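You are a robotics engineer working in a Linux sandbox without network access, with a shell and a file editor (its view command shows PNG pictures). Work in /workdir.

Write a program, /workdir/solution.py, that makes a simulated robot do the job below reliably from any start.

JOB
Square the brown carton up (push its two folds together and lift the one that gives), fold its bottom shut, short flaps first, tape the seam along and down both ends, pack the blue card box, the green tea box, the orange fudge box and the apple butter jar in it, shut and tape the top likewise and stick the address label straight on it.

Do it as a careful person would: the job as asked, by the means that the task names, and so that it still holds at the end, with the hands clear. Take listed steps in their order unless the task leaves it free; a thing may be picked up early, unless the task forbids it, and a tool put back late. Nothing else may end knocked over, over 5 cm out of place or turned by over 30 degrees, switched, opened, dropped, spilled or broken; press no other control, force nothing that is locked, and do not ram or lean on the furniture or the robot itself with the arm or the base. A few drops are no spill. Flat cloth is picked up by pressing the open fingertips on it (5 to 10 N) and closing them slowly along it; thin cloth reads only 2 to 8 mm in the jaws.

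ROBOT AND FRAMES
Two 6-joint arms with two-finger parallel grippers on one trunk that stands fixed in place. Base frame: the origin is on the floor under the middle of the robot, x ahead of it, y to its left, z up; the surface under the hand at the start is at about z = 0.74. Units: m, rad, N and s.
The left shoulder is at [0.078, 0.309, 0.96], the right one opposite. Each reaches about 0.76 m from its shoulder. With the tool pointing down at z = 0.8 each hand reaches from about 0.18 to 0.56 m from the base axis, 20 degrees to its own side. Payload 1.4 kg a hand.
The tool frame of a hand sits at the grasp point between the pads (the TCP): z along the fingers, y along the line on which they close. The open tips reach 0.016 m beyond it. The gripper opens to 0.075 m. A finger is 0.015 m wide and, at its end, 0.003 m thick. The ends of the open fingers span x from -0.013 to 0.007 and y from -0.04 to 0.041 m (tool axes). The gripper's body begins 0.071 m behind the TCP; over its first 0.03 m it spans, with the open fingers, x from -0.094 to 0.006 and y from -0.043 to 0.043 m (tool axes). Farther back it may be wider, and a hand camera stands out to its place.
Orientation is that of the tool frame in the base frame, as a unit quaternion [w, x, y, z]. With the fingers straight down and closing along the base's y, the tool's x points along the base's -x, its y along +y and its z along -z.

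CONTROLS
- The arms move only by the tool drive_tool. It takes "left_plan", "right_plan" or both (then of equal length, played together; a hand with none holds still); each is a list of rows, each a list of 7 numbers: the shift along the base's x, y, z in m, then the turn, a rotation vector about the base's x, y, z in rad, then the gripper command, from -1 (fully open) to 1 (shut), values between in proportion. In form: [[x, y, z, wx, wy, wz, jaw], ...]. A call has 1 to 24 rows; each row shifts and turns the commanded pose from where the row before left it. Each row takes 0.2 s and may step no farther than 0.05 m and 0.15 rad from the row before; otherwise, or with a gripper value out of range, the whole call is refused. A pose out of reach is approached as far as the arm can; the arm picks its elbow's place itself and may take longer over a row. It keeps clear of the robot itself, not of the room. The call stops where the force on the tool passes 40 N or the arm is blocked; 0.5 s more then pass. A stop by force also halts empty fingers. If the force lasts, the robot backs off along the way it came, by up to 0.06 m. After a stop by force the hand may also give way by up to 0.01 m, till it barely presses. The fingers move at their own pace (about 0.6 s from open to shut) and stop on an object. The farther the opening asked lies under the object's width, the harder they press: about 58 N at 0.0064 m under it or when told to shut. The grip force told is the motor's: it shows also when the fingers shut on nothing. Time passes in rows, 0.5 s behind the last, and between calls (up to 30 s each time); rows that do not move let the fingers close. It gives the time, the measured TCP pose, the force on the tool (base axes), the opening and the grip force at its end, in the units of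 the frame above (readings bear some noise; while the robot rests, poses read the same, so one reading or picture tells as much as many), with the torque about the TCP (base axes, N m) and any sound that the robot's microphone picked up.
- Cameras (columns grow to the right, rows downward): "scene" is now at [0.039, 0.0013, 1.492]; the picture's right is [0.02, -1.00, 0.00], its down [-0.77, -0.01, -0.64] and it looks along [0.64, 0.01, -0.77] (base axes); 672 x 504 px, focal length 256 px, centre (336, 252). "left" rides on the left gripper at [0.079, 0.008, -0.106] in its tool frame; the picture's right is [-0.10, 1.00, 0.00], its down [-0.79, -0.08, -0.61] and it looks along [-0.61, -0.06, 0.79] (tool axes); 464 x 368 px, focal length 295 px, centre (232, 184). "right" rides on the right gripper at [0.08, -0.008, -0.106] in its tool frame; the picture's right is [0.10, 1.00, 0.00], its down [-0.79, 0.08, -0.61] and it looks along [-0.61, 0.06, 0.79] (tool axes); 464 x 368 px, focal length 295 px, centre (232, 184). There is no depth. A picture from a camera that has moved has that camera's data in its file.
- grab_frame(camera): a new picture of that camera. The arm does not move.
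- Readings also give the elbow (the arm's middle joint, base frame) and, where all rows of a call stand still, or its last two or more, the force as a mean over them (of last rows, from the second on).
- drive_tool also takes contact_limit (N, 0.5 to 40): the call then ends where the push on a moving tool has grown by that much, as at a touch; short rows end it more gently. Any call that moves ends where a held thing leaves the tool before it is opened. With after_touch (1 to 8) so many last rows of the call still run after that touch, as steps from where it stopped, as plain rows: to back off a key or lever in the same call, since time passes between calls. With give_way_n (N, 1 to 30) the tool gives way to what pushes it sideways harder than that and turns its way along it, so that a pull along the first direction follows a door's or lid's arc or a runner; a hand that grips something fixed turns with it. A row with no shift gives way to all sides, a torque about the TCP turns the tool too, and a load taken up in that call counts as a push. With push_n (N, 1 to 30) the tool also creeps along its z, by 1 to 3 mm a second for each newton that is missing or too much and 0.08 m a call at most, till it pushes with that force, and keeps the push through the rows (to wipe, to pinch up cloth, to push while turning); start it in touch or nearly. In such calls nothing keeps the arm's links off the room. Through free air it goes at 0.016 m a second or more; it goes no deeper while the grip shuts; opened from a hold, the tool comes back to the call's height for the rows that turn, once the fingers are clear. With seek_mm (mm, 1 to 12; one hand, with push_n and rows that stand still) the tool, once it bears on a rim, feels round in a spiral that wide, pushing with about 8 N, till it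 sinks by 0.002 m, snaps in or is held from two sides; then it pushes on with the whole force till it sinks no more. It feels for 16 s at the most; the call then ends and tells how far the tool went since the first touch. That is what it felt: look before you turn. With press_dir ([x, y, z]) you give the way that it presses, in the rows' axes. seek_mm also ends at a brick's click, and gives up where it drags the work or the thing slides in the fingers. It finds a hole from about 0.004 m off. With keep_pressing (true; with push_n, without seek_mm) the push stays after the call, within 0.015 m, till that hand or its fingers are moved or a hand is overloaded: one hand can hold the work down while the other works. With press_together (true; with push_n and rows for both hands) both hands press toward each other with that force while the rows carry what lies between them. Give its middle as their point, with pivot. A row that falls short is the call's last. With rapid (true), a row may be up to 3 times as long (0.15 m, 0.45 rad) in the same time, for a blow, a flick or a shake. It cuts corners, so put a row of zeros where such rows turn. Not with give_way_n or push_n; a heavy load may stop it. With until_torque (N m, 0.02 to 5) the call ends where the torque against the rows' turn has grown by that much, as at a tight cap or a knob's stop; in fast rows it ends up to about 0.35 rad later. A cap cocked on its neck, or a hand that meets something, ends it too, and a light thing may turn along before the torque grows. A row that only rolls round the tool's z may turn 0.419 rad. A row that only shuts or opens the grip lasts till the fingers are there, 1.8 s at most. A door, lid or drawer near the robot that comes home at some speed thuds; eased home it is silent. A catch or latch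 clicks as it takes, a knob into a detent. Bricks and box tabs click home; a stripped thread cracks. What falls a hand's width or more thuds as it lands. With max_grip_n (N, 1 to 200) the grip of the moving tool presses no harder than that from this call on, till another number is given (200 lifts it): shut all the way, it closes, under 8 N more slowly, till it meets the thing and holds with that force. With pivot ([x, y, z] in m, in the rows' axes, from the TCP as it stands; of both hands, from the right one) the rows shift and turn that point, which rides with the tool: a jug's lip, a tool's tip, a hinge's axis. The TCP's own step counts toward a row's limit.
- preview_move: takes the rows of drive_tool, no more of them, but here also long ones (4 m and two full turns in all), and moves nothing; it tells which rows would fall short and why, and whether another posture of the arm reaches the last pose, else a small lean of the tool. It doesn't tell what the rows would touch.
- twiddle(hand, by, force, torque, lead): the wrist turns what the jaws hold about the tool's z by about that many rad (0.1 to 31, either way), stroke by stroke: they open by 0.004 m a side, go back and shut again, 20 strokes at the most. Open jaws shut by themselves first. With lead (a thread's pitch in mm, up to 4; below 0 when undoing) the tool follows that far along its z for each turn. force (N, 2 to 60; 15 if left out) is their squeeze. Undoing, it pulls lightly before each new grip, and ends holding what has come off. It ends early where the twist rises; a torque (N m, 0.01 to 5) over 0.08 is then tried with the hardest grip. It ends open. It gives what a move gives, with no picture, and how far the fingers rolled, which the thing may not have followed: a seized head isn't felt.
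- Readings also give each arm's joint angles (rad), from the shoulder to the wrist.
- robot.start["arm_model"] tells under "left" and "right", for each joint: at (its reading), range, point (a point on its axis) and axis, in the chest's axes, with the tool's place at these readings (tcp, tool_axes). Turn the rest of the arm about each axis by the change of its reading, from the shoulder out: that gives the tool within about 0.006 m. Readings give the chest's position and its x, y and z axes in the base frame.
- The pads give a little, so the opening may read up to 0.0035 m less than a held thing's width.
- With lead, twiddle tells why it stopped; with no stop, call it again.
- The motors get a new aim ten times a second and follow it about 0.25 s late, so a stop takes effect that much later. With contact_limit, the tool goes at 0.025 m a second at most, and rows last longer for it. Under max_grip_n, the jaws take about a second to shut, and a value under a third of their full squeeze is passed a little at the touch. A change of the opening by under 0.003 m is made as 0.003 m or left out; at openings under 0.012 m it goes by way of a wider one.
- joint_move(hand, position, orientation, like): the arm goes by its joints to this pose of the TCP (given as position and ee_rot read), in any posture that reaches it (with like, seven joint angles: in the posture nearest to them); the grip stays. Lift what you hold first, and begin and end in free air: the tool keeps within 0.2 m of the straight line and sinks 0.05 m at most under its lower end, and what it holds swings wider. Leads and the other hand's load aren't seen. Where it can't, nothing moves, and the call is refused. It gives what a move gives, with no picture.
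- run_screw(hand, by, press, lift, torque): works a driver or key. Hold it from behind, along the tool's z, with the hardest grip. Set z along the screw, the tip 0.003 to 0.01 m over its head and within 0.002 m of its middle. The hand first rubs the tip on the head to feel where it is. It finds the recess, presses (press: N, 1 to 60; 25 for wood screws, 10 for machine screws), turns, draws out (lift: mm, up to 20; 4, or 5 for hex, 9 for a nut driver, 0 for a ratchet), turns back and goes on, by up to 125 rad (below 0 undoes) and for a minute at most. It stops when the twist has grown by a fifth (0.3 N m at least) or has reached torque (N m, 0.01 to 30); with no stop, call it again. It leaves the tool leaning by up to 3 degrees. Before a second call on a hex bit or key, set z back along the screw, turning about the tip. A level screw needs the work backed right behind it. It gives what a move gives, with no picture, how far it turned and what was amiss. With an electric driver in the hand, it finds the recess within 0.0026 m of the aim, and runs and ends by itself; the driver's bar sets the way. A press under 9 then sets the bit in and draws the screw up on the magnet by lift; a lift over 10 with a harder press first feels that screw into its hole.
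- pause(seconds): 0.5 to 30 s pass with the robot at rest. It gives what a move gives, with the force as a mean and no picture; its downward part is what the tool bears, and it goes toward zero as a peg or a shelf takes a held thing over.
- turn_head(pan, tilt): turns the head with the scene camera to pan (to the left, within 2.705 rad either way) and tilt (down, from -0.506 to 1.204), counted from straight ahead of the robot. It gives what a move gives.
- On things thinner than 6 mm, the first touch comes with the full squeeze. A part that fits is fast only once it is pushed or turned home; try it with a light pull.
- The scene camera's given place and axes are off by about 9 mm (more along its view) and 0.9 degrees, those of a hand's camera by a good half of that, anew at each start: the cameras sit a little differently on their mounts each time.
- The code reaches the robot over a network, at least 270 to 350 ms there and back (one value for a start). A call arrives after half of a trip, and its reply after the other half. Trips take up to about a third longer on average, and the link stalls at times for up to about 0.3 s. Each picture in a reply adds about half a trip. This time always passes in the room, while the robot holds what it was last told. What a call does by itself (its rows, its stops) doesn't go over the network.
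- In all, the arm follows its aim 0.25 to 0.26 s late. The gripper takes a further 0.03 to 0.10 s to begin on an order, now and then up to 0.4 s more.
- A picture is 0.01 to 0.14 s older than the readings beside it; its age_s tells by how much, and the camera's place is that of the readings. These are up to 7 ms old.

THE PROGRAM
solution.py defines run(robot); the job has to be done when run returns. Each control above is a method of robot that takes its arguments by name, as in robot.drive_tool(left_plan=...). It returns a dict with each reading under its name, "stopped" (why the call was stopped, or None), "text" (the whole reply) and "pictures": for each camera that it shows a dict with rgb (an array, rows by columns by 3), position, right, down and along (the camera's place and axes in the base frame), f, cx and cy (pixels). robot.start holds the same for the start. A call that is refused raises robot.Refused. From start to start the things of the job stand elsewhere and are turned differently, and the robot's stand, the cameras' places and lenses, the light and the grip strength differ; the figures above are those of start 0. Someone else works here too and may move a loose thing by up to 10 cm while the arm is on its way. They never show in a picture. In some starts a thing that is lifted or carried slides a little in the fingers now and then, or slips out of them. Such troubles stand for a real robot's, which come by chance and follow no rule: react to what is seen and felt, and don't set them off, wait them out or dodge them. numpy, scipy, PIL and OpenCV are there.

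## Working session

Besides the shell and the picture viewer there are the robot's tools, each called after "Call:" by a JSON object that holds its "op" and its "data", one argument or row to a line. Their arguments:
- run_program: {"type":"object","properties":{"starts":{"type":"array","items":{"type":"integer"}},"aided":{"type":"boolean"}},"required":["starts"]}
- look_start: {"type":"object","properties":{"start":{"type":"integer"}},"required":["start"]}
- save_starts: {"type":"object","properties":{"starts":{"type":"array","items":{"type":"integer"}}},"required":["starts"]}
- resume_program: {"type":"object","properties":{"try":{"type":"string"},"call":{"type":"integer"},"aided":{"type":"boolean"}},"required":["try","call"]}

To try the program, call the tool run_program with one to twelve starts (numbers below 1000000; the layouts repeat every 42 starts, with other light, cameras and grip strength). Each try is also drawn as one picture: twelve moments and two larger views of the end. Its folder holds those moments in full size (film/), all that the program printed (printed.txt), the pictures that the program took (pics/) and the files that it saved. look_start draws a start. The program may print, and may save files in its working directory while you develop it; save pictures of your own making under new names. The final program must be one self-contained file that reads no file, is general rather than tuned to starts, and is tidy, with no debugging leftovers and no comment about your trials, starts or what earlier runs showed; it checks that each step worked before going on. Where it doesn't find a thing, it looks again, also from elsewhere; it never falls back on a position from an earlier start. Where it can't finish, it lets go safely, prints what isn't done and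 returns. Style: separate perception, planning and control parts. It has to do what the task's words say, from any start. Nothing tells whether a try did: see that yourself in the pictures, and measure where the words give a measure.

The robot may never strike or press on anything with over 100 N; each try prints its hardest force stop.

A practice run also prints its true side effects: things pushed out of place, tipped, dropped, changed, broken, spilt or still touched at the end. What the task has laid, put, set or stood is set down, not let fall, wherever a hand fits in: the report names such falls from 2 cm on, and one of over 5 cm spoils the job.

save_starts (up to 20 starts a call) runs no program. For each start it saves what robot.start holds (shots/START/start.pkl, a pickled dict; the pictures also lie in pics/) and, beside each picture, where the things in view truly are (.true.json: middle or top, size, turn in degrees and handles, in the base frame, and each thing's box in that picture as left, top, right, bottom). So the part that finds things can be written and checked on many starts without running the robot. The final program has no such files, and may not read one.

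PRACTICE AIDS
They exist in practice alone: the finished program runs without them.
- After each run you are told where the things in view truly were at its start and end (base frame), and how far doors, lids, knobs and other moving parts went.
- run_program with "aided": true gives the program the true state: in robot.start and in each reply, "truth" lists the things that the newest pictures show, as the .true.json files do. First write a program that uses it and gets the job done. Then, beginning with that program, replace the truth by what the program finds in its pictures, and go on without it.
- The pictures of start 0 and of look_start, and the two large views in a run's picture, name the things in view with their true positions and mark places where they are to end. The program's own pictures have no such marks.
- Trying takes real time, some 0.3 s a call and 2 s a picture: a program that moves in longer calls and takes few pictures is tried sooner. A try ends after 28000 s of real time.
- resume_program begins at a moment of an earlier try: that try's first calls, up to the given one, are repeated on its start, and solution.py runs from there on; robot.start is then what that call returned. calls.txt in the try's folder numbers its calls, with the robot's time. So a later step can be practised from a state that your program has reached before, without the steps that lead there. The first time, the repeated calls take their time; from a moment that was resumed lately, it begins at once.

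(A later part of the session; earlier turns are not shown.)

```bash
cd /workdir && cat > t_self.py <<'E'
import re,collections
from dv import *
from core import *
np.set_printoptions(precision=0,suppress=True,linewidth=200)
O=pickle.load(open('runs/082_start19/self.pkl','rb')); rows=[]
for L,X,T,g,text in O:
    m=re.search(r'\(row (\d+): the arm would meet the other arm',text); k=int(m[1])-1 if m else 22
    if 'short' in text and not m or k==0: continue
    ql,qr=LEFT.solve(X,T[0])[0],RIGHT.solve(L[k],T[1])[0]
    c,r=RIGHT.balls(qr,g[1]); P=LEFT.chain(ql)[2]; o=[]
    for a,b in((P[1],P[2]),(P[2],P[3])):
        t=np.clip((c-a)@(b-a)/((b-a)@(b-a)),0,1); d=length(c-a-np.outer(t,b-a))-r; j=d.argmin(); o+=[d[j]*1000,t[j]*100,j-len(HAND)]
    cl,rl=LEFT.balls(ql,g[0]); D=length(cl[:,None]-c)-rl[:,None]-r; i,j=np.unravel_index(D.argmin(),D.shape)
    rows.append([bool(m),*o,D.min()*1000,i-len(HAND),j-len(HAND)])
R=np.array(rows); F=R[R[:,0]==1]; print(len(R),len(F))
print(F[np.argsort(F[:,7])][::len(F)//28].astype(int))
print(np.percentile(F[:,4],[0,10,50,90,100]),np.percentile(F[:,7],[0,10,50,90,100]),np.percentile(R[R[:,0]==0][:,4],[0,10,50]))
E
python t_self.py
```

```text
300 267
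[[  1  43  98  -8  33  13  -8 -31   3  -8]
 [  1  50  95  -9  46  10  -9 -23   3  -9]
 [  1  46  72  -9  52   8  -8 -19   3  -8]
 [  1  55  99  -9  51  10  -9 -19   3  -9]
 [  1  52  87  -9  56  11  -7 -15   3  -9]
 [  1  59  98  -9  55  10  -9 -14   3  -9]
 [  1  56  87  -9  63   0  -9 -11   3  -9]
 [  1  63 100  -9  55  14  -9 -11   3  -9]
 [  1  57  84  -9  58  63 -32  -7   3  -9]
 [  1  65  92  -9  67   0  -9  -7   3  -9]
 [  1  70  93  -9  54  62 -32  -3   3  -9]
 [  1  70  93  -9  70   6  -9  -3   3  -9]
 [  1  72 100  -9  55  20  -9  -2   3  -9]
 [  1  74  99  -9  29  76 -33  -2  11 -32]
 [  1  72  90  -9  57  61 -32   0   3  -9]
 [  1  75  96  -9  66  63 -32   0   3  -9]
 [  1  73  91  -9  75   0  -9   0   3  -9]
 [  1  76 100  -9  73   7  -9   1   3  -9]
 [  1  76 100  -9  61  66 -32   1   3  -9]
 [  1  53  72  -9  62  38 -32   4   3 -19]
 [  1  79  99  -9  77   9  -9   4   3  -9]
 [  1  79  97 -19  65  30 -32   5   3 -19]
 [  1 104 100   6  45  96 -32   5   2 -32]
 [  1 146 100  -9  45 100 -32   5   2 -32]
 [  1  81  91  -9  63  60 -32   8   3  -9]
 [  1  84 100  -9  74  62 -32   9   3  -9]
 [  1  87 100  -9  74  63 -32  12   3  -9]
 [  1  91 100  -9  89   8  -9  16   3  -9]
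 [  1  95 100  -9  72  63 -33  20   3  -9]
 [  1 102 100  -9  60  58 -33  26  10 -33]]
[22. 41. 63. 80. 96.] [-31. -19.   1.  13.  32.] [ 92. 100. 115.]
```

```bash
cd /workdir && python build.py && cat t_map.py t_places.py && OMP_NUM_THREADS=1 timeout 550 python t_map.py bottom:28,34,40 top:28,34,40
```

```text
from core import *
import sys,time
np.set_printoptions(precision=3,suppress=True,linewidth=200)
room=Room([],Table(.15,-.2,0).boxes())
def closing(c): return plan_steadying(c,c,room)+(p:=plan_short_flaps(c,room,plan_steadying(c,c,room).paths[2][-1:]))+plan_long_flaps(c,room,p.paths[2])
S=lambda c,shut:replace(c,standing=True,shear=90,tail_shut=shut)
SH=dict(near=90,far=90,left=90,right=90)
def either(f): return cheapest([(0,a) for a in ARMS],f)[1]
F={'steady1':lambda c:plan_steadying(S(c,False),S(c,False),room),'steady2':lambda c:plan_steadying(S(c,True),S(c,True),room),'sq':lambda c:plan_squaring(c,room),
 'raise1':lambda c:either(lambda a:plan_raising(a,replace(c,shear=90),Carton(.435,-.11,34),room)),
 'raise1to':lambda c:either(lambda a:plan_raising(a,Carton(.443,-.15,2,shear=90),c,room)),
 'raise3':lambda c:either(lambda a:plan_raising(a,replace(c,shear=90,tail_shut=True),Carton(.435,-.15,28),room)),
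 'close1':lambda c:closing(S(c,False)),'close2':lambda c:closing(S(c,True)),
 'tape1':lambda c:plan_taping(S(c,False),GUN_GRASP,room),'tape2':lambda c:plan_taping(S(c,True),GUN_GRASP,room),
 'pack':lambda c:sum((plan_packing(replace(g,x=c.x-.08,y=c.y+.24,yaw=120),S(c,True),room) for g in GOODS),Plan()),'label':lambda c:plan_labelling(Feeder(.6,.14,0),replace(S(c,True),**SH),room),
 'gun':lambda c:plan_gun_lift(Gun(c.x+.1,c.y-.4,c.yaw),room),
 'tumble':lambda c:plan_tumble(replace(S(c,False),**SH),Carton(.43,-.11,10),room),
 'tumbleto':lambda c:plan_tumble(replace(S(Carton(.40,-.13,30),False),**SH),c,room)}
def show(name,yaws,xs=np.arange(.33,.52,.03),ys=np.arange(-.04,-.26,-.03)):
    t=time.time(); print(name,'yaws',yaws,'y',ys)
    for x in xs:
        row=[]
        for yaw in yaws:
            for y in ys:
                try: row.append('%3.0f'%F[name](Carton(x,y,yaw)).cost)
                except Setback as e: e=str(e); row.append(' '+('l' if 'left' in e else 'r' if 'right' in e else 't')+('#' if 'room' in e else '.'))
            row.append(' |')
        print('%.2f'%x,''.join(row))
    print('%.2f s each'%((time.time()-t)/len(xs)/len(ys)/len(yaws)))
if __name__=='__main__':
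    for a in sys.argv[1:]:
        n,y=a.split(':'); show(n,eval(y+','))
from core import *
import pickle,time,sys
LAY=pickle.load(open('layouts.pkl','rb'))
def scene(n):
    tb,lf,fd,gun,ct,*G=LAY[n]; ct=Carton(*ct); tb=Table(*tb)
    lf=Leaflet(*lf) if lf else Leaflet(tb.x+.42,tb.y-.02,0)
    gun=Gun(*gun) if gun else Gun(max(tb.x+.36,ct.x+.14),ct.y-.43,0)
    return Scene(tb,lf,None,Feeder(*fd),gun,ct,{g.name:replace(g,x=x,y=y,yaw=w) for g,(x,y,w) in zip(GOODS,G)})
import core,collections
_cheapest=core.cheapest
def cheapest(options,planner,compare=10):
    C=collections.Counter()
    def p(o):
        try: return planner(o)
        except Setback as e: C[str(e)[:60]]+=1; raise
    try: return _cheapest(options,p,compare)
    except Setback:
        if len(options)>2: raise Setback(str(dict(C)))
        raise
core.cheapest=cheapest
f=lambda t:'%2.0f %3.0f %3.0f'%(t.x*100,t.y*100,t.yaw)
if __name__=='__main__':
  for n in map(int,sys.argv[1:]) if sys.argv[1:] else range(42):
    S=scene(n); t=time.time(); out='%2d '%n
    try:
        P=choose_places(S); out+=' | '.join(f(c) for c in(P.flat,P.upturned,P.lying,P.upright))+(' stay' if P.flat is S.carton else '     ')
        g,pl=plan_gun_parking(S,P); out+=' gun '+('home      ' if g is S.gun else f(g)); S.gun=g; out+=' clear '
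        for g in sorted(S.goods.values(),key=lambda g:-g.y):
            if P.in_the_way(g): S.goods[g.name],pl=plan_clearing(g,S,P); out+=g.name[0]+pl.paths[0].arm.name[0].upper()
        S.carton=P.upright; out+=' pack '
        for name in STOWAGE:
            g=S.goods[name]
            try: plan_packing(g,S.carton,S.room(g,S.carton)); out+=name[0]
            except Setback: plan_passing(g,S); out+=name[0].upper()
            del S.goods[name]
    except Setback as e:
        import traceback; out+=' !! %s %s'%(e,[fr.name for fr in traceback.extract_tb(e.__traceback__)][1:3])
    print(out,'%.0fs'%(time.time()-t),flush=True)
bottom yaws (28, 34, 40) y [-0.04 -0.07 -0.1  -0.13 -0.16 -0.19 -0.22 -0.25]Traceback (most recent call last):
  File "/workdir/t_map.py", line 32, in <module>
    n,y=a.split(':'); show(n,eval(y+','))
                      ~~~~^^^^^^^^^^^^^^^
  File "/workdir/t_map.py", line 25, in show
    try: row.append('%3.0f'%F[name](Carton(x,y,yaw)).cost)
                            ~^^^^^^
KeyError: 'bottom'
```

```bash
cd /workdir && export OMP_NUM_THREADS=1; (timeout 550 python t_map.py tape1:28,34,40 close1:28,34,40 > /tmp/m1 &  timeout 550 python t_map.py tape2:28,34,40 close2:28,34,40 > /tmp/m2; wait); cat /tmp/m1 /tmp/m2
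```

```text
tape1 yaws (28, 34, 40) y [-0.04 -0.07 -0.1  -0.13 -0.16 -0.19 -0.22 -0.25]
0.33  r# r# r# r# r# r# r# r# | r# r# r# r# r# r# r# 14 | r# r# r# r# r# r# r# r# |
0.36  r# r# r# r# r# r# r# 14 | r# r# r# r# r# r# r# 11 | r# r# r# r# r# r# 12  7 |
0.39  r# r# r# 12 12  9  8  6 | r# r# r# r# 12 10  9  8 | r# r# r# r# 13 12  8  5 |
0.42  l# l# l# l#  8  6  4  4 | l# 12 10  9  8  6  4  4 | r# 12 11  9  8  6  5  3 |
0.45  l# l# l# l# l# l#  8 l# | l# l#  8  5  4  4  4  4 |  9  8  6  5  4  3  3  3 |
0.48  l# l# l# l# l# l# l# l# | l# l# l# l#  5  4  6 l# |  8  5  4  4  3  3  4  4 |
0.51  l# l# l# l# l# l# l# l# | l# l# l# l# l# l# l# l# | l# l#  4  4  4  4  6 l# |
0.04 s each
close1 yaws (28, 34, 40) y [-0.04 -0.07 -0.1  -0.13 -0.16 -0.19 -0.22 -0.25]
0.33  r# r#  7  8 11 17 r. r. | r#  6  7 11 16 r. r. r. |  6  7 10 16 r. r. r. r. |
0.36  r#  8  6  7  9 14 r. r. |  6  6  7  9 14 r. r. r. |  6  6  9 14 r. r. r. r. |
0.39   5  6  5  6  9 14 18 r. |  6  6  6  9 12 18 r. r. |  6  6  9 12 17 r. r. r. |
0.42   5  6  6  6  9 10 14 18 |  6  6  6  7 10 11 17 r. |  7  6  7  8 10 13 19 r. |
0.45   6  6  6  6  6  7  9 12 |  7  7  7  7  8  9 12 15 |  9  9  9  9 12 12 18 r. |
0.48   9  8  7  7  8  9 10 15 | r. 11 10 11 10 13 14 19 | r. r. r. r. r. r. r. r. |
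0.51  r. r. r. r. r. r. r. r. | r. r. r. r. r. r. r. r. | r. r. r. r. r. r. r. r. |
0.07 s each
tape2 yaws (28, 34, 40) y [-0.04 -0.07 -0.1  -0.13 -0.16 -0.19 -0.22 -0.25]
0.33  r# r# r# r# r# r# r# r# | r# r# r# r# r# r# r# 15 | r# r# r# r# r# r# r# r# |
0.36  r# r# r# r# r# r# r# 14 | r# r# r# r# r# r# r# 12 | r# r# r# r# r# r# 14 13 |
0.39  r# r# r# 13 12  9  8  6 | r# r# r# r# 12 10 10  9 | r# r# r# r# 13 13 10 10 |
0.42  15 12 l#  8  7  5  4  4 | 13 11 11  9  8  6  4  4 | 13 13 11  9  8  6  6  6 |
0.45  l# l# l#  6  5  4  4  5 | 14  8  6  5  4  3  4  4 |  9  8  7  5  4  3  3  5 |
0.48  l# l# l# l# l# l# l# l# | l# l#  4  4  4  4  4  5 |  5  4  3  3  3  3  3  4 |
0.51  l# l# l# l# l# l# l# l# | l# l# l#  5  4  5 l# l# |  5  4  4  4  4  4  4  5 |
0.04 s each
close2 yaws (28, 34, 40) y [-0.04 -0.07 -0.1  -0.13 -0.16 -0.19 -0.22 -0.25]
0.33  r# r# r# r# r# r. r. r. | r# r# r# r# r# r. r. r. | r# r# r# r# r. r. r. r. |
0.36  r# r# r# r# r# r# r. r. | r# r# r# r# r# r. r. r. | r# r# r# r# r. r. r. r. |
0.39  r# r# r# r# r# r# r# r. | r# r# r# r# r# r# r. r. | 11 12 13 14 r# r. r. r. |
0.42  10 10 10 11 13 15 17 20 | 10 10 11 11 12 14 20 r. |  8  9 10 12 13 17 21 21 |
0.45   5  5  5  6  6  7  9 11 |  5  5  6  6  7  8 11 13 |  5  6  6  7 11 11 16 18 |
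0.48   5  5  5  5  6  6  7 11 |  5  5  6  6  6 10 11 12 |  6  6  6  7 11 11 15 17 |
0.51   5  5  5  6  6  6  7 13 |  7  6  6  6  7 10 11 12 | 12 10  9  9 11 12 16 19 |
0.10 s each
```

```bash
cd /workdir
python - <<'E'
from ed import *
between('70',"    def back_off(","    def travel(","")
sub('60',"def tilted(",'''def plan_retreat(here, room):
    """A short, straight way into the open that comes no nearer to anything."""
    back, up, near, distance = choices((0, 0.5, 1), (0.2, 1), (0, 0.5), (0.05, 0.1, 0.16))
    ways = vectors(-near, 0, up) - back[..., None] * here.turns[0][:, 2]
    path = here.shifted(ways * (distance * np.linspace(0, 1, 6) / length(ways))[..., None])
    joints, margin = path.joints()
    clear = room.holding(*room.touched).clearance(here.arm, joints, here.gaps[0], here.held)
    costs = (0.1 * distance[:, 0] + 2 * (clear[:, 0] - clear.min(1)) + np.maximum(0.02 - clear[:, -1], 0)
             + 0.002 * np.abs(back - up + near)[:, 0] + np.maximum(0.03 - margin[:, 1:].min(1), 0))
    return path[costs.argmin(), -1:]


def tilted(''')
between('80',"    def recover(self):","    def room(",'''    def recover(self):
        """Put down what the hands hold, let go and get clear."""
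        if self.holding:
            self.holding, self.scene.carton = False, replace(self.scene.carton, **SPRUNG)
        for action in (self.let_go, self.back_off, self.put_down, self.park):
            for arm in ARMS:
                try:
                    action(arm)
                except Setback as setback:
                    print(f'Getting the {arm.name} hand clear: {setback}.')

    def let_go(self, arm):
        """Stop pushing, and open jaws that pinch something which is not being carried."""
        driver = self.driver
        driver.relax(arm)
        if arm not in self.way_back and driver.key[arm].gaps[0] == 0 and driver.gap(arm) > 0.001:
            driver.grip(arm, min(driver.gap(arm) + 0.03, OPEN))

    def back_off(self, arm):
        driver = self.driver
        room = self.room(self.carried.get(arm)).beside(driver.here(other(arm)))
        if np.abs(driver.joints(arm) - Arm.PARKED).max() > 0.15:
            driver.follow(plan_retreat(driver.here(arm), room), step=0.015)

''')
E
grep -n "way_back\|back_off" src/*.py
```

```text
src/80_job.py:16:        self.way_back = {}                      # for each hand, the path on which to put down what it holds
src/80_job.py:57:        for action in (self.let_go, self.back_off, self.put_down, self.park):
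src/80_job.py:68:        if arm not in self.way_back and driver.key[arm].gaps[0] == 0 and driver.gap(arm) > 0.001:
src/80_job.py:71:    def back_off(self, arm):
src/80_job.py:109:        self.way_back[arm] = lift[:1] + replace(take[-1:], gaps=0, held=lift.held), take[::-1]
src/80_job.py:122:        if arm not in self.way_back:
src/80_job.py:124:        lower, leave = paths or self.way_back[arm]
src/80_job.py:133:        del self.way_back[arm]
src/80_job.py:399:        driver.back_off(LEFT)
```

```bash
cd /workdir && python - <<'E'
from ed import *
sub('80',"""        self.way_back = {}                      # for each hand, the path on which to put down what it holds
""","""        self.carried = {}                       # for a hand: what it carries, and the paths to put that back
""")
between('80',"    def let_go(self, arm):","    def room(",'''    def let_go(self, arm):
        """Stop pushing, and open jaws that pinch something which is not being carried."""
        driver = self.driver
        driver.relax(arm)
        if driver.gap(arm) < 0.01:
            self.carried.pop(arm, None)
            driver.unload(arm)
        if arm not in self.carried and driver.key[arm].gaps[0] == 0 and driver.gap(arm) > 0.001:
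            driver.grip(arm, min(driver.gap(arm) + 0.03, OPEN))

    def back_off(self, arm):
        driver = self.driver
        if not driver.is_parked(arm):
            driver.follow(plan_retreat(driver.here(arm), self.room().beside(driver.here(other(arm)))), step=0.015)

''')
between('80',"    def room(self","    def go(self",'''    def room(self, *without):
        carried = [thing for thing, _, _ in self.carried.values()]
        return self.scene.room(*without, *carried) if self.scene else UNKNOWN_ROOM

    def park(self, *arms):
        for arm in arms or (RIGHT, LEFT):
            if not self.driver.is_parked(arm):
                self.go(posture(arm, Arm.PARKED))

''')
between('80',"        self.way_back[arm] = lift","    def slide_gun(",'''        self.carried[arm] = thing, lift[:1] + replace(take[-1:], gaps=0, held=lift.held), take[::-1]
        if abs(driver.grip(arm, 0, force) - width) > 0.008:
            raise Setback(f'the {thing.name} is not in the jaws')
        driver.relax(arm)
        if isinstance(thing, Gun):
            driver.load[arm] = Gun.WEIGHT, driver.pose(arm).local(thing.frame.place(Gun.CENTRE))
        driver.follow(lift)
        if abs(driver.gap(arm) - width) > 0.008:
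            raise Setback(f'the {thing.name} has slipped')

    def put_down(self, arm, *paths):
        """Set down what a hand carries, at the end of the given way or else where it was taken."""
        driver = self.driver
        if arm not in self.carried:
            return
        lower, leave = paths or self.carried[arm][1:]
        if length(driver.where(arm, NIL) - lower.tcp()[0]) > 0.03:
            self.go(lower)
        driver.follow(lower.shifted(0.004 * UP), step=0.012, every=4, steer=[arm], guard=0.03)
        driver.follow(replace(lower[-1:], pushes=downward(4)), step=0.004)
        driver.unload(arm)
        driver.relax(arm)
        del self.carried[arm]
        driver.grip(arm, leave.gaps[0])
        driver.follow(leave[1:], step=0.015)

    def move(self, good, target, plan):
        take, lift, lower, leave = plan
        self.pick_up(good, take, lift, good.size[1], self.GOODS_GRIP)
        self.go(lower)
        self.put_down(take.arm, lower, leave)
        self.scene.goods[good.name] = target
        self.park()
        self.scene.goods[good.name] = self.eye.thing(target)

''')
sub('80',"        driver.back_off(LEFT)\n","        self.back_off(LEFT)\n")
sub('80',"driver.travel(press, self.room(self.scene.gun))","self.go(press)")
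sub('80',"driver.travel(showing, self.room(gun))","self.go(showing)")
sub('80',"self.put_down(RIGHT, without=[gun])","self.put_down(RIGHT)")
sub('80',"        self.put_down(RIGHT, way_in, way_out, without=[good])\n","""        self.go(way_in)
        self.eye.confirm(carton)
        self.put_down(RIGHT, way_in, way_out)
""")
sub('70',"    def where(self","""    def is_parked(self, arm):
        return np.abs(self.joints(arm) - Arm.PARKED).max() < 0.15

    def where(self""")
sub('70',"    def grip(self","""    def unload(self, arm):
        self.load[arm], self.key[arm] = None, replace(self.key[arm], held=None)

    def grip(self""")
E
python build.py e_job.py 079 "fold the t" "PEEK='fold,tape,stick'" TRIES=1 ORACLE=False && python - <<'E'
from dv import *
from core import *
job=check('079','fold the t'); c=job.scene.carton; print(c,job.places.upright)
room=job.scene.room(c)
for arm,p in ((RIGHT,plan_stowing(GOODS[1],c,room).paths[1][:1]),(LEFT,plan_holding(replace(c,**SHUT),room).paths[0][-1:])):
    S=job.scene; S.carton=c if arm is RIGHT else replace(c,**SHUT)
    print((plan_retreat(replace(p,pushes=NIL),S.room()).points-p.points)*1000)
print(plan_sealing(job.places.upright,job.scene.table,room).cost)
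E
```

```text
resume 079_start19 call 575 87862
Carton(x=np.float64(0.4126945872871222), y=np.float64(-0.15850756765210677), yaw=np.float64(29.086316653100884), standing=True, shear=np.float64(85.7272134705952), near=0.0, right=0.0, far=0.0, left=0.0, tail_shut=True) Carton(x=np.float64(0.43500000000000005), y=np.float64(-0.15000000000000005), yaw=28, standing=True, shear=90, near=0.0, right=0.0, far=0.0, left=0.0, tail_shut=True)
[[-50.6   0.  151.8]]
[[-22.2  10.6  43.5]]
14.000055875857747
```

Call:
{"op": "resume_program", "data": {
  "try": "079_start19",
  "call": 575,
  "aided": true
}}

```text
start 19: the program ran to its end; ended at 1235 s after 65 calls; force stops 0; side effects: care carton is still touched; care carton left top is still touched; picture: runs/083_start19/film.png
truly, at the start (base frame, m): blue card box middle [0.434, 0.144, 0.75], turned -100.0 degrees; brown carton inside top [0.404, -0.172, 0.823], turned -87.0 degrees; green tea box middle [0.302, 0.18, 0.759], turned 10.0 degrees; orange fudge box middle [0.436, 0.259, 0.755], turned 123.0 degrees; apple butter jar middle [0.615, 0.021, 0.764], turned 136.0 degrees; address label middle [0.565, 0.14, 0.815], turned -90.0 degrees; brown carton left bottom flap middle [0.36, -0.144, 0.748], turned to 0.0 degrees (shut 90.0, open 0.0); brown carton front bottom flap middle [0.358, -0.174, 0.742], turned to 0.0 degrees (shut 90.0, open 0.0); brown carton left wall middle [0.447, -0.14, 0.748], turned to 2.0 degrees (shut 90.0, open 0.0); brown carton back bottom flap middle [0.364, -0.334, 0.751], turned to 0.0 degrees (shut 90.0, open 0.0); brown carton back wall middle [0.456, -0.33, 0.751], turned to 178.0 degrees (shut 90.0, open 0.0); brown carton left top flap middle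 [0.535, -0.136, 0.748], turned to 0.0 degrees (shut 90.0, open 0.0); brown carton front top flap middle [0.54, -0.166, 0.742], turned to 0.0 degrees (shut 90.0, open 0.0); brown carton back top flap middle [0.547, -0.326, 0.751], turned to 0.0 degrees (shut 90.0, open 0.0); red tape gun middle [0.434, -0.536, 0.769], turned 10.0 degrees; leaflet middle [0.759, -0.22, 0.873], turned -90.0 degrees
truly, at the end (base frame, m): brown carton middle [0.497, -0.099, 0.792], turned -60.0 degrees; blue card box middle [0.451, -0.114, 0.757], turned 122.0 degrees; orange fudge box middle [0.391, -0.144, 0.8], turned -59.0 degrees; apple butter jar middle [0.451, -0.107, 0.791], turned -86.0 degrees; address label middle [0.565, 0.14, 0.815], turned -90.0 degrees; brown carton left top flap middle [0.387, -0.076, 0.828], turned to 106.2 degrees (shut 90.0, open 0.0); brown carton left wall middle [0.368, -0.041, 0.792], turned to 91.7 degrees (shut 90.0, open 0.0); brown carton front top flap middle [0.496, -0.099, 0.884], turned to 1.3 degrees (shut 90.0, open 0.0); brown carton back top flap middle [0.352, -0.177, 0.884], turned to -1.3 degrees (shut 90.0, open 0.0); brown carton right top flap middle [0.462, -0.199, 0.831], turned to 100.9 degrees (shut 90.0, open 0.0); brown carton back wall middle [0.353, -0.177, 0.792], turned to 88.3 degrees (shut 90.0, open 0.0); brown carton right bottom flap middle [0.462, -0.199, 0.745], turned to 89.7 degrees (shut 90.0, open 0.0); label feeder middle [0.591, 0.14, 0.777], turned -90.0 degrees; leaflet middle [0.759, -0.22, 0.873], turned -90.0 degrees; red tape gun middle [0.477, -0.571, 0.769], turned 33.0 degrees
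truly, parts that move: brown carton left bottom flap turns from 90 (shut) to 0 (open) degrees: 0 at the start, 0 to 89.8 on the way, 89.7 at the end; brown carton front bottom flap turns from 90 (shut) to 0 (open) degrees: 0 at the start, 0 to 90.1 on the way, 90 at the end; brown carton left wall turns from 90 (shut) to 0 (open) degrees: 2 at the start, 2 to 91.7 on the way, 91.7 at the end; brown carton back bottom flap turns from 90 (shut) to 0 (open) degrees: 0 at the start, 0 to 90.1 on the way, 90 at the end; brown carton back wall turns from 90 (shut) to 0 (open) degrees: 178 at the start, 88.3 to 178 on the way, 88.3 at the end; brown carton left top flap turns from 90 (shut) to 0 (open) degrees: 0 at the start, -1.5 to 106.2 on the way, 106.2 at the end; brown carton front top flap turns from 90 (shut) to 0 (open) degrees: 0 at the start, 0 to 1.4 on the way, 1.3 at the end; brown carton back top flap turns from 90 (shut) to 0 (open) degrees: 0 at the start, -2 to 0 on the way, -1.3 at the end
# fold the top shut 575 1130s
 C 419 -162 29 up s90 [0 0 0 0]  ~ -8,3,0 
 c 580 carton  6,-0,-0 
   583 take r[0,-1,-1] 417 -159 29 up s88 [-1 0 1 -2] 
   586 slide r[8,-1,0] 423 -157 32 up s88 [-1 0 1 -1] 
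   589 turn r[0,-2,-1] 430 -152 32 up s88 [-1 24 1 -1] 
 C 430 -152 32 up s88 [-1 24 1 -1]  ~ -5,-1,0 
   594 left_in l[0,0,0] 430 -152 32 up s88 [-1 24 1 -1] 
   606 path l[1,-1,5] r[0,1,1] 436 -154 31 up s88 [-1 25 1 94] 
   608 left_hold l[-3,-5,10] 436 -153 31 up s88 [-1 25 1 106] 
   611 let_go r[1,1,4] 436 -153 31 up s88 [-1 12 1 106] 
   614 right_in r[0,1,2] 436 -153 31 up s88 [-1 12 1 106] 
   624 right_fold r[0,-3,-1] 425 -138 30 up s88 [-1 80 1 106] 
   633 bend r[0,2,-4] 425 -138 30 up s88 [0 167 1 106] 
   638 right_out r[1,-1,5] 425 -138 30 up s88 [-1 101 1 106] 
 c 640 carton MOVED -1,16,-2 
Trying to fold the top shut: moved.
Not done: fold the top shut; tape the top; stick the label on; put the tape gun back.
```

```bash
cd /workdir && python - <<'E'
from ed import *
sub('80',"""        near_in, near_fold, near_hold, near_out, far_in, far_fold, hold = plan_long_flaps(carton, room, left_hold)
""","")
sub('80',"""        scene.carton = replace(carton, left=90, right=90)
        self.go(near_in)
        self.eye.confirm(carton)
""","""        self.park(RIGHT)
        carton = self.eye.carton([replace(carton, left=90, right=90)])
        near_in, near_fold, near_hold, near_out, far_in, far_fold, hold = plan_long_flaps(carton, room, driver.here(LEFT))
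        self.go(near_in)
        self.eye.confirm(carton)
""")
E
python - <<'E'
from dv import *
from core import *
C=pickle.load(open('runs/083_start19/calls.pkl','rb'))
job=check('083','fold the t'); c=Carton(.430,-.1535,31,True,90,tail_shut=True); np.set_printoptions(precision=0)
for n,name,r,note in C:
    if 612<n<634 and name=='drive_tool':
        t,T=RIGHT.chain(joints(r,RIGHT))[:2]; l,Lt=LEFT.chain(joints(r,LEFT))[:2]
        ce,ra=RIGHT.balls(joints(r,RIGHT)); d=np.array([b.distance(ce)-ra for b in c.boxes()[:8]])[[0,1,2,4,6]]
        print(n,c.rim.local(t+T@TIP)*1000,c.rim.axes.T@r['right_force'],c.rim.axes.T@T[:,2]*100,d.min(1)*1000,c.rim.local(l+Lt@V(.003,-.028,.016))*1000,c.rim.axes.T@r['left_force'])
E
```

```text
613 [  -1. -112.   50.] [ 5. -4.  1.] [ 23.  34. -91.] [89. 49. 93. 52. 75.] [ 27.  73. -20.] [ 2. -4. 12.]
615 [  -2. -107.   49.] [ 2. -2.  1.] [ 22.  33. -92.] [89. 48. 93. 51. 75.] [ 27.  73. -20.] [ 1. -4. 12.]
616 [  -1. -100.   48.] [-8.  1. -2.] [ 22.  34. -92.] [89. 47. 91. 51. 73.] [ 27.  72. -20.] [ 0. -4. 12.]
617 [ -1. -82.  47.] [-6. -0.  0.] [ 21.  35. -91.] [89. 53. 91. 51. 73.] [ 27.  74. -22.] [ 0. -4. 11.]
618 [ -2. -73.  41.] [ 2. -5.  4.] [ 20.  35. -91.] [84. 52. 89. 46. 74.] [ 27.  74. -22.] [ 1.  1. 15.]
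619 [ -2. -64.  35.] [ 3. -4.  4.] [ 20.  34. -92.] [81. 54. 86. 41. 72.] [ 27.  74. -22.] [ 1. -2. 11.]
620 [ -1. -57.  28.] [ 2. -2.  6.] [ 19.  33. -92.] [79. 56. 83. 37. 68.] [ 26.  74. -22.] [ 1. -2. 12.]
621 [ -1. -51.  18.] [ 2. -1.  5.] [ 19.  31. -93.] [74. 58. 80. 30. 63.] [ 26.  74. -22.] [ 1. -2. 12.]
622 [ -2. -52.  12.] [ 0. -1.  5.] [ 18.  29. -94.] [71. 54. 79. 26. 58.] [ 26.  75. -22.] [ 1. -2. 12.]
623 [ -3. -52.   2.] [-2.  2.  5.] [ 17.  27. -95.] [67. 51. 78. 21. 52.] [ 26.  75. -22.] [ 1. -2. 11.]
625 [ -4. -51. -12.] [0. 3. 5.] [ 16.  25. -95.] [61. 48. 76. 17. 42.] [ 26.  75. -22.] [ 0. -2. 11.]
626 [ -3. -53. -19.] [1. 3. 5.] [ 16.  24. -96.] [59. 43. 75. 18. 37.] [ 26.  74. -22.] [ 0. -3. 13.]
627 [ -5. -62. -27.] [-0.  4.  4.] [ 14.  20. -97.] [55. 34. 75. 18. 33.] [ 26.  74. -22.] [ 0. -2. 11.]
628 [ -2. -67. -30.] [0. 3. 4.] [ 15.  17. -97.] [56. 30. 72. 20. 30.] [ 26.  74. -22.] [ 0. -3. 11.]
629 [ -3. -67. -41.] [-0.  3.  4.] [ 13.  17. -98.] [52. 27. 68. 21. 28.] [ 26.  74. -22.] [-0. -2. 12.]
630 [ -4. -72. -48.] [-1.  4.  4.] [ 13.  16. -98.] [46. 20. 66. 20. 28.] [ 26.  74. -22.] [ 1. -3. 11.]
631 [ -3. -80. -52.] [5. 0. 2.] [ 13.  14. -98.] [43. 12. 61. 21. 27.] [ 26.  74. -22.] [ 0. -2. 11.]
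632 [ -2. -81. -54.] [-4.  8.  4.] [ 13.  16. -98.] [43. 10. 60. 22. 27.] [ 26.  74. -22.] [ 1. -2. 11.]
```

```bash
cd /workdir && python build.py e_job.py 079 "fold the t" "PEEK='fold,tape,stick'" TRIES=1 ORACLE=False
```

```text
resume 079_start19 call 575 87862
```

Call:
{"op": "resume_program", "data": {
  "try": "079_start19",
  "call": 575,
  "aided": true
}}

```text
start 19: the program ran to its end; ended at 1289 s after 104 calls; force stops 0; side effects: care carton back top is still touched; care carton front top is still touched; picture: runs/084_start19/film.png
truly, at the start (base frame, m): blue card box middle [0.434, 0.144, 0.75], turned -100.0 degrees; brown carton inside top [0.404, -0.172, 0.823], turned -87.0 degrees; green tea box middle [0.302, 0.18, 0.759], turned 10.0 degrees; orange fudge box middle [0.436, 0.259, 0.755], turned 123.0 degrees; apple butter jar middle [0.615, 0.021, 0.764], turned 136.0 degrees; address label middle [0.565, 0.14, 0.815], turned -90.0 degrees; brown carton left bottom flap middle [0.36, -0.144, 0.748], turned to 0.0 degrees (shut 90.0, open 0.0); brown carton front bottom flap middle [0.358, -0.174, 0.742], turned to 0.0 degrees (shut 90.0, open 0.0); brown carton left wall middle [0.447, -0.14, 0.748], turned to 2.0 degrees (shut 90.0, open 0.0); brown carton back bottom flap middle [0.364, -0.334, 0.751], turned to 0.0 degrees (shut 90.0, open 0.0); brown carton back wall middle [0.456, -0.33, 0.751], turned to 178.0 degrees (shut 90.0, open 0.0); brown carton left top flap middle [0.535, -0.136, 0.748], turned to 0.0 degrees (shut 90.0, open 0.0); brown carton front top flap middle [0.54, -0.166, 0.742], turned to 0.0 degrees (shut 90.0, open 0.0); brown carton back top flap middle [0.547, -0.326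, 0.751], turned to 0.0 degrees (shut 90.0, open 0.0); red tape gun middle [0.434, -0.536, 0.769], turned 10.0 degrees; leaflet middle [0.759, -0.22, 0.873], turned -90.0 degrees
truly, at the end (base frame, m): address label middle [0.565, 0.14, 0.815], turned -90.0 degrees; brown carton left top flap middle [0.388, -0.072, 0.839], turned to 90.0 degrees (shut 90.0, open 0.0); brown carton back top flap middle [0.392, -0.151, 0.843], turned to 90.3 degrees (shut 90.0, open 0.0); brown carton back wall middle [0.357, -0.173, 0.792], turned to 88.3 degrees (shut 90.0, open 0.0); brown carton left wall middle [0.366, -0.037, 0.792], turned to 91.7 degrees (shut 90.0, open 0.0); brown carton right top flap middle [0.468, -0.19, 0.831], turned to 101.1 degrees (shut 90.0, open 0.0); brown carton front top flap middle [0.463, -0.11, 0.843], turned to 90.3 degrees (shut 90.0, open 0.0); label feeder middle [0.591, 0.14, 0.777], turned -90.0 degrees; leaflet middle [0.759, -0.22, 0.873], turned -90.0 degrees; red tape gun middle [0.477, -0.571, 0.769], turned 33.0 degrees
truly, parts that move: brown carton left bottom flap turns from 90 (shut) to 0 (open) degrees: 0 at the start, 0 to 89.8 on the way, 89.7 at the end; brown carton front bottom flap turns from 90 (shut) to 0 (open) degrees: 0 at the start, 0 to 90.1 on the way, 90 at the end; brown carton left wall turns from 90 (shut) to 0 (open) degrees: 2 at the start, 2 to 91.7 on the way, 91.7 at the end; brown carton back bottom flap turns from 90 (shut) to 0 (open) degrees: 0 at the start, 0 to 90.1 on the way, 90 at the end; brown carton back wall turns from 90 (shut) to 0 (open) degrees: 178 at the start, 88.3 to 178 on the way, 88.3 at the end; brown carton left top flap turns from 90 (shut) to 0 (open) degrees: 0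 at the start, -1.5 to 107 on the way, 90 at the end; brown carton front top flap turns from 90 (shut) to 0 (open) degrees: 0 at the start, 0 to 90.3 on the way, 90.3 at the end; brown carton back top flap turns from 90 (shut) to 0 (open) degrees: 0 at the start, -1.4 to 90.8 on the way, 90.3 at the end
# fold the top shut 575 1130s
 C 419 -162 29 up s90 [0 0 0 0]  ~ -8,3,0 
 c 580 carton  7,-0,-0 
   583 take r[0,-1,0] 417 -159 29 up s88 [-1 0 1 -2] 
   586 slide r[5,-1,1] 426 -155 32 up s88 [-1 0 1 -2] 
   589 turn r[-1,-1,0] 434 -150 32 up s88 [-1 24 1 -2] 
 C 434 -150 32 up s88 [-1 24 1 -2]  ~ -4,-1,-0 
   594 left_in l[-1,0,0] 434 -150 32 up s88 [-1 24 1 -1] 
   606 path l[1,-1,5] r[1,2,0] 436 -154 31 up s88 [-1 25 1 97] 
   608 left_hold l[-1,-5,8] 436 -153 31 up s88 [-1 25 1 106] 
   611 let_go r[1,1,4] 435 -152 31 up s88 [-1 12 1 106] 
   614 right_in r[1,1,2] 435 -152 31 up s88 [-1 12 1 106] 
   624 right_fold r[-4,5,-6] 422 -128 31 up s88 [-1 62 1 106] 
   633 bend r[2,-7,-7] 422 -128 31 up s88 [0 165 1 106] 
   640 right_out r[1,-1,5] 424 -131 32 up s88 [-1 101 1 106] 
 C 424 -131 32 up s88 [-1 101 1 106]  ~ -6,2,-0 
 c 646 carton  6,-2,0 
   648 near_in r[-1,1,0] 424 -131 32 up s88 [-1 101 1 106] 
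   660 path r[3,-2,4] l[-1,-6,14] 427 -130 33 up s88 [87 101 0 106] 
   662 near_hold r[6,-2,8] 427 -130 33 up s88 [91 101 0 107] 
   667 far_in l[-1,0,1] 428 -130 33 up s88 [90 101 0 90] 
   679 path l[22,-9,9] r[6,-1,8] 427 -131 33 up s88 [90 101 90 90] 
Trying to fold the top shut: the left hand met something.
Not done: fold the top shut; tape the top; stick the label on; put the tape gun back.
```

```bash
cd /workdir && cat > t_arc.py <<'E'
"""t_arc.py RUN n0 n1 arm spot x y yaw shut : tip in the rim's frame"""
import sys
from dv import *
from core import *
run,n0,n1=sys.argv[1],int(sys.argv[2]),int(sys.argv[3]); arm=LEFT if sys.argv[4]=='l' else RIGHT; spot=V(*eval(sys.argv[5])); x,y,yaw,shut=eval(sys.argv[6])
C=pickle.load(open(glob.glob('runs/%s*'%run)[0]+'/calls.pkl','rb'))
for s,L in logs(run): v,S=view_of(L[-1])
c=Carton(x/1000,y/1000,yaw,True,90,tail_shut=bool(shut)); np.set_printoptions(precision=0)
for n,name,r,note in C:
    if n0<=n<=n1 and name=='drive_tool':
        t,T=arm.chain(joints(r,arm))[:2]; p=c.rim.local(t+T@spot)*1000; d=81.7-abs(p[0])
        print(n,p,'ang %.0f lev %.0f'%(np.degrees(np.arctan2(d,p[2])),np.hypot(d,p[2])),c.rim.axes.T@r[arm.name+'_force'],c.rim.axes.T@T[:,2]*100,c.rim.axes.T@r[other(arm).name+'_force'])
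E
python t_arc.py 084 664 679 l "(0,.028,.016)" "418,-129,32,1"; grep -n "far_in\|hold" runs/068*/printed.txt | tail -5
```

```text
664 [88. 52.  8.] ang -37 lev 10 [-1.  0. -3.] [-10. -88. -47.] [ 1.  3. 10.]
665 [95. 59. 42.] ang -18 lev 44 [-2.  2. -2.] [-19. -82. -54.] [ 3.  3. 10.]
666 [99. 61. 55.] ang -18 lev 57 [-1.  2. -1.] [-22. -80. -56.] [2. 5. 8.]
668 [92. 60. 57.] ang -10 lev 58 [ 4. -6. -0.] [-22. -80. -56.] [-1.  3. 11.]
669 [85. 60. 57.] ang -4 lev 57 [ 3. -4. -0.] [-22. -80. -56.] [1. 6. 8.]
670 [80. 60. 58.] ang 1 lev 58 [ 4. -2. -2.] [-23. -80. -56.] [-3.  2. 10.]
671 [75. 60. 57.] ang 7 lev 57 [ 4. -0. -0.] [-23. -80. -56.] [-3.  3. 10.]
672 [71. 60. 56.] ang 11 lev 57 [ 9. -6.  0.] [-20. -81. -56.] [-3.  4.  8.]
673 [67. 59. 55.] ang 15 lev 57 [ 7. -0.  2.] [-19. -81. -56.] [-2.  2. 11.]
674 [54. 59. 50.] ang 29 lev 57 [ 8. -3.  3.] [-20. -81. -55.] [-2.  3.  8.]
675 [43. 59. 43.] ang 42 lev 57 [ 7. -1.  2.] [-21. -81. -55.] [-4.  3. 11.]
676 [34. 59. 31.] ang 57 lev 57 [ 6. -1.  4.] [-22. -80. -56.] [-4.  5.  9.]
677 [20. 63. 19.] ang 73 lev 65 [ 3. -1.  4.] [-25. -78. -57.] [-1.  2. 10.]
678 [ 5. 70.  4.] ang 87 lev 77 [-0. -1.  8.] [-29. -76. -58.] [1. 5. 7.]
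10:   160 left_hold l[-1,-7,11] 437 -116 36 up s88 [-0 45 0 114] res7
19:   207 near_hold r[5,-9,10] 442 -119 37 up s91 [90 92 -0 111] 
20:   212 far_in l[1,-1,-2] 447 -128 37 up s91 [90 92 -0 90] 
22:   227 hold l[1,-5,3] 448 -130 38 up s92 [90 90 90 90] 
```

```bash
cd /workdir && python - <<'E'
from ed import *
sub('70',"""            self.command([course[first:first + every].shifted(self.give[course.arm]) for course in courses])
""","""            for course in courses:
                self.swing_bias(course.arm, course.pushes[first])
            self.command([course[first:first + every].shifted(self.give[course.arm]) for course in courses])
""")
sub('70',"    def correct(self",'''    def swing_bias(self, arm, push):
        """What a push has lacked turns along with it."""
        before = self.key[arm].pushes[0]
        if min(length(before), length(push)) > 1 and before @ push > 0:
            self.bias[arm] = turn_of(np.cross(before, push) / length(before) / length(push)) @ self.bias[arm]

    def correct(self''')
sub('60',"""    most = steadied(target).right
""","""    most, kept = 48, steadied(target).right
""")
sub('60',"25 if carton.tail_shut else 39","38")
sub('60',"phase(target.rim, most * np.linspace(0.25, 1, 4), 0)),","phase(target.rim, V(12, 24, 36, most, kept), 0)),")
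sub('60',"most * V(0.7, 0.6), 0.03","V(33, 29), 0.03")
sub('60',"""    most, kept = 48, steadied(target).right
""","")
sub('60',"V(12, 24, 36, most, kept)","V(12, 24, 36, 48, steadied(target).right)")
sub('80',"driver.follow(hold, step=0.004, guard=0.02)","driver.follow(hold, step=0.004, every=2, press=[LEFT], guard=0.025)")
sub('80',"self.push_flap(far_fold, steer=[LEFT])","self.push_flap(far_fold, steer=[LEFT])")
E
python build.py e_job.py 079 "fold the t" "PEEK='fold,tape,stick'" TRIES=1 ORACLE=False && python t_pair.py | cut -c1-60
```

```text
resume 079_start19 call 575 87862
False 0.44 -0.15 30 the left hand has no room for the move
False 0.4 -0.2 28  63(-6,0)/ 62  90(-32,-7)/159  52(-6,-6)/ 
False 0.47 -0.1 34 the left hand has no room for the move
False 0.44 -0.22 40  69(-18,-9)/ 70  87(-32,-9)/162  52(-6,-
False 0.42 -0.08 22 the left hand has no room for the move
True 0.44 -0.15 30  61(-6,5)/ 59  90(-32,-7)/156  69(-6,-6)/
True 0.4 -0.2 28  63(-6,0)/ 61  90(-32,-7)/162  52(-6,-6)/ 9
True 0.47 -0.1 34  61(-6,5)/ 59  90(-32,-7)/152  81(-32,-32)
True 0.44 -0.22 40  63(-6,0)/ 63  87(-32,-9)/168  52(-6,-6)/
True 0.42 -0.08 22 the left hand has no room for the move
```

Call:
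{"op": "resume_program", "data": {
  "try": "079_start19",
  "call": 575,
  "aided": true
}}

```text
start 19: the program ran to its end; ended at 1328 s after 125 calls; force stops 0; side effects: care carton back top is still touched; care carton front top is still touched; picture: runs/085_start19/film.png
truly, at the start (base frame, m): blue card box middle [0.434, 0.144, 0.75], turned -100.0 degrees; brown carton inside top [0.404, -0.172, 0.823], turned -87.0 degrees; green tea box middle [0.302, 0.18, 0.759], turned 10.0 degrees; orange fudge box middle [0.436, 0.259, 0.755], turned 123.0 degrees; apple butter jar middle [0.615, 0.021, 0.764], turned 136.0 degrees; address label middle [0.565, 0.14, 0.815], turned -90.0 degrees; brown carton left bottom flap middle [0.36, -0.144, 0.748], turned to 0.0 degrees (shut 90.0, open 0.0); brown carton front bottom flap middle [0.358, -0.174, 0.742], turned to 0.0 degrees (shut 90.0, open 0.0); brown carton left wall middle [0.447, -0.14, 0.748], turned to 2.0 degrees (shut 90.0, open 0.0); brown carton back bottom flap middle [0.364, -0.334, 0.751], turned to 0.0 degrees (shut 90.0, open 0.0); brown carton back wall middle [0.456, -0.33, 0.751], turned to 178.0 degrees (shut 90.0, open 0.0); brown carton left top flap middle [0.535, -0.136, 0.748], turned to 0.0 degrees (shut 90.0, open 0.0); brown carton front top flap middle [0.54, -0.166, 0.742], turned to 0.0 degrees (shut 90.0, open 0.0); brown carton back top flap middle [0.547, -0.326, 0.751], turned to 0.0 degrees (shut 90.0, open 0.0); red tape gun middle [0.434, -0.536, 0.769], turned 10.0 degrees; leaflet middle [0.759, -0.22, 0.873], turned -90.0 degrees
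truly, at the end (base frame, m): apple butter jar middle [0.459, -0.112, 0.791], turned -84.0 degrees; address label middle [0.565, 0.14, 0.815], turned -90.0 degrees; brown carton left top flap middle [0.394, -0.083, 0.84], turned to 89.2 degrees (shut 90.0, open 0.0); brown carton front top flap middle [0.472, -0.12, 0.858], turned to 68.0 degrees (shut 90.0, open 0.0); brown carton left wall middle [0.373, -0.049, 0.792], turned to 91.6 degrees (shut 90.0, open 0.0); brown carton back top flap middle [0.397, -0.164, 0.854], turned to 74.6 degrees (shut 90.0, open 0.0); brown carton back wall middle [0.364, -0.185, 0.792], turned to 88.4 degrees (shut 90.0, open 0.0); brown carton right top flap middle [0.474, -0.202, 0.832], turned to 100.8 degrees (shut 90.0, open 0.0); red tape gun middle [0.512, -0.64, 0.769], turned 60.0 degrees; brown carton right bottom flap middle [0.474, -0.202, 0.745], turned to 89.7 degrees (shut 90.0, open 0.0); label feeder middle [0.591, 0.14, 0.777], turned -90.0 degrees; leaflet middle [0.759, -0.22, 0.873], turned -90.0 degrees
truly, parts that move: brown carton left bottom flap turns from 90 (shut) to 0 (open) degrees: 0 at the start, 0 to 89.8 on the way, 89.7 at the end; brown carton front bottom flap turns from 90 (shut) to 0 (open) degrees: 0 at the start, 0 to 90.1 on the way, 90 at the end; brown carton left wall turns from 90 (shut) to 0 (open) degrees: 2 at the start, 2 to 91.7 on the way, 91.6 at the end; brown carton back bottom flap turns from 90 (shut) to 0 (open) degrees: 0 at the start, 0 to 90.1 on the way, 90 at the end; brown carton back wall turns from 90 (shut) to 0 (open) degrees: 178 at the start, 88.3 to 178 on the way, 88.4 at the end; brown carton left top flap turns from 90 (shut) to 0 (open) degrees: 0 at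 the start, -1.5 to 106.2 on the way, 89.2 at the end; brown carton front top flap turns from 90 (shut) to 0 (open) degrees: 0 at the start, 0 to 90.3 on the way, 68 at the end; brown carton back top flap turns from 90 (shut) to 0 (open) degrees: 0 at the start, -1.4 to 90.8 on the way, 74.6 at the end
# fold the top shut 575 1130s
 C 419 -162 29 up s90 [0 0 0 0]  ~ -8,3,0 
 c 580 carton  7,-0,-0 
   583 take r[0,-1,1] 417 -159 29 up s88 [-1 0 1 -2] 
   586 slide r[5,-1,0] 425 -155 32 up s88 [-1 0 1 -2] 
   591 turn r[-4,-1,2] 439 -147 31 up s88 [-1 38 1 -2] 
 C 439 -147 31 up s88 [-1 38 1 -2]  ~ -6,-1,0 
   596 left_in l[0,-1,0] 439 -147 31 up s88 [-1 38 1 -2] 
   608 path l[4,-4,16] r[-4,-11,0] 433 -139 31 up s88 [-1 37 1 106] 
   610 left_hold l[6,-6,14] 432 -139 31 up s88 [-1 37 1 106] 
   613 let_go r[0,2,4] 432 -139 31 up s88 [-1 21 1 106] 
   616 right_in r[0,0,3] 432 -139 31 up s88 [-1 21 1 106] 
   626 right_fold r[2,-1,-3] 432 -138 31 up s88 [-1 77 1 106] 
   635 bend r[-1,4,-2] 432 -138 31 up s88 [0 166 1 106] 
   640 right_out r[0,-2,5] 432 -138 31 up s88 [-1 101 1 106] 
 C 432 -138 31 up s88 [-1 101 1 106]  ~ -7,1,0 
 c 646 carton  7,-1,-0 
   648 near_in r[-1,0,0] 432 -138 31 up s88 [-1 101 1 106] 
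   660 path r[7,-4,8] l[3,-5,15] 433 -138 31 up s88 [91 101 1 106] 
   662 near_hold r[8,-4,9] 433 -138 31 up s88 [91 101 1 106] 
   667 far_in l[2,-1,-1] 433 -139 31 up s88 [90 101 1 90] 
   680 path l[-1,0,-1] r[9,0,9] 434 -143 33 up s88 [90 101 89 90] 
   683 hold l[-3,-1,1] 434 -143 33 up s88 [90 101 90 90] 
   686 near_out r[-1,2,1] 434 -143 33 up s88 [90 101 90 90] 
# tape the top 686 1296s
 C 434 -143 33 up s88 [90 101 90 90]  ~ -7,3,0 
 c 691 tape g  1,-14,-1 
   695 take r[1,0,0] 434 -143 33 up s88 [90 101 90 90] 
   699 lift r[0,-2,5] 434 -143 33 up s88 [90 101 90 90] 
Trying to tape the top: stopped in row 5 (right hand): the held thing left the tool; the commanded pose is now the measured one.
Not done: tape the top; stick the label on; put the tape gun back.
```

```bash
cd /workdir && python - <<'E'
import pickle,glob
for run,a,b in (('085',693,701),('069',0,999),('073',230,246)):
  C=pickle.load(open(glob.glob('runs/%s*'%run)[0]+'/calls.pkl','rb'))
  if run=='069': C=C[-7:]
  for n,name,r,note in C:
    if a<=n<=b and name=='drive_tool': print(run,n,*[r.get(k) for k in('time','right_position','right_finger_gap','right_finger_force','right_force','heard')],(r['stopped'] or '')[:30])
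E
ls runs/085_start19/film | tail -3
```

```text
085 693 1317.4 [0.4385, -0.6169, 0.7849] 0.0622 0.1 [4.1, -4.8, -1.1] None 
085 694 1318.5 [0.4381, -0.6161, 0.7747] 0.0622 0.1 [-1.0, 1.6, 1.9] None 
085 696 1320.5 [0.4411, -0.6189, 0.7753] 0.0218 59.5 [1.4, -2.1, 1.2] None 
085 697 1321.5 [0.4406, -0.6198, 0.7754] 0.0218 60.5 [-3.0, 3.9, -0.6] None 
085 698 1323.3 [0.4368, -0.6135, 0.87] 0.0218 60.1 [0.8, -0.7, -5.9] None 
085 700 1327.4 [0.5004, -0.5753, 0.9444] 0.0 45.8 [-0.3, -0.1, -0.1] None stopped in row 5 (right hand):
069 239 505.5 [0.4323, -0.6298, 0.7748] 0.0622 0.1 [-5.5, 5.5, 1.9] None 
069 241 507.5 [0.4357, -0.6327, 0.7753] 0.0218 59.5 [2.2, -2.9, 0.5] None 
069 242 508.6 [0.4356, -0.6328, 0.7758] 0.0218 59.8 [2.4, -1.4, 0.6] None 
069 243 510.4 [0.4318, -0.6271, 0.8698] 0.0218 60.1 [-0.5, 1.0, -5.7] None 
069 245 514.6 [0.5102, -0.5817, 0.9642] 0.0 43.4 [0.1, 0.1, -0.1] None stopped in row 6 (right hand):
073 231 491.0 [0.2635, -0.5144, 1.0142] 0.0 41.2 [-0.4, 2.2, -3.5] None 
073 232 494.9 [0.0796, -0.5792, 1.0533] 0.0 41.0 [0.0, 1.4, -1.8] None 
073 234 500.1 [0.4323, -0.6281, 0.8667] 0.0622 0.0 [-2.9, 2.1, -0.5] None 
073 236 502.3 [0.4338, -0.628, 0.8329] 0.0622 0.0 [-1.9, 1.3, 1.5] None 
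073 237 504.0 [0.4341, -0.6289, 0.7867] 0.0622 0.1 [-1.2, 0.4, 0.9] None 
073 238 505.1 [0.4341, -0.6274, 0.7741] 0.0622 0.1 [-1.0, -0.9, 1.8] None 
073 240 507.1 [0.4361, -0.6305, 0.7751] 0.0218 60.7 [0.4, -2.7, 1.2] None 
073 241 508.2 [0.436, -0.6308, 0.7754] 0.0218 60.0 [-1.6, 1.5, 0.1] None 
073 242 510.1 [0.4331, -0.6249, 0.8697] 0.0218 60.3 [1.1, -2.2, -5.8] None 
073 244 517.4 [0.5773, -0.4223, 1.1339] 0.0218 60.2 [2.6, -1.2, -2.3] None 
073 245 521.9 [0.5697, -0.2851, 1.1654] 0.0218 60.7 [2.7, -0.8, -2.2] None 
09_1297s.png
10_1314s.png
11_1328s.png
```

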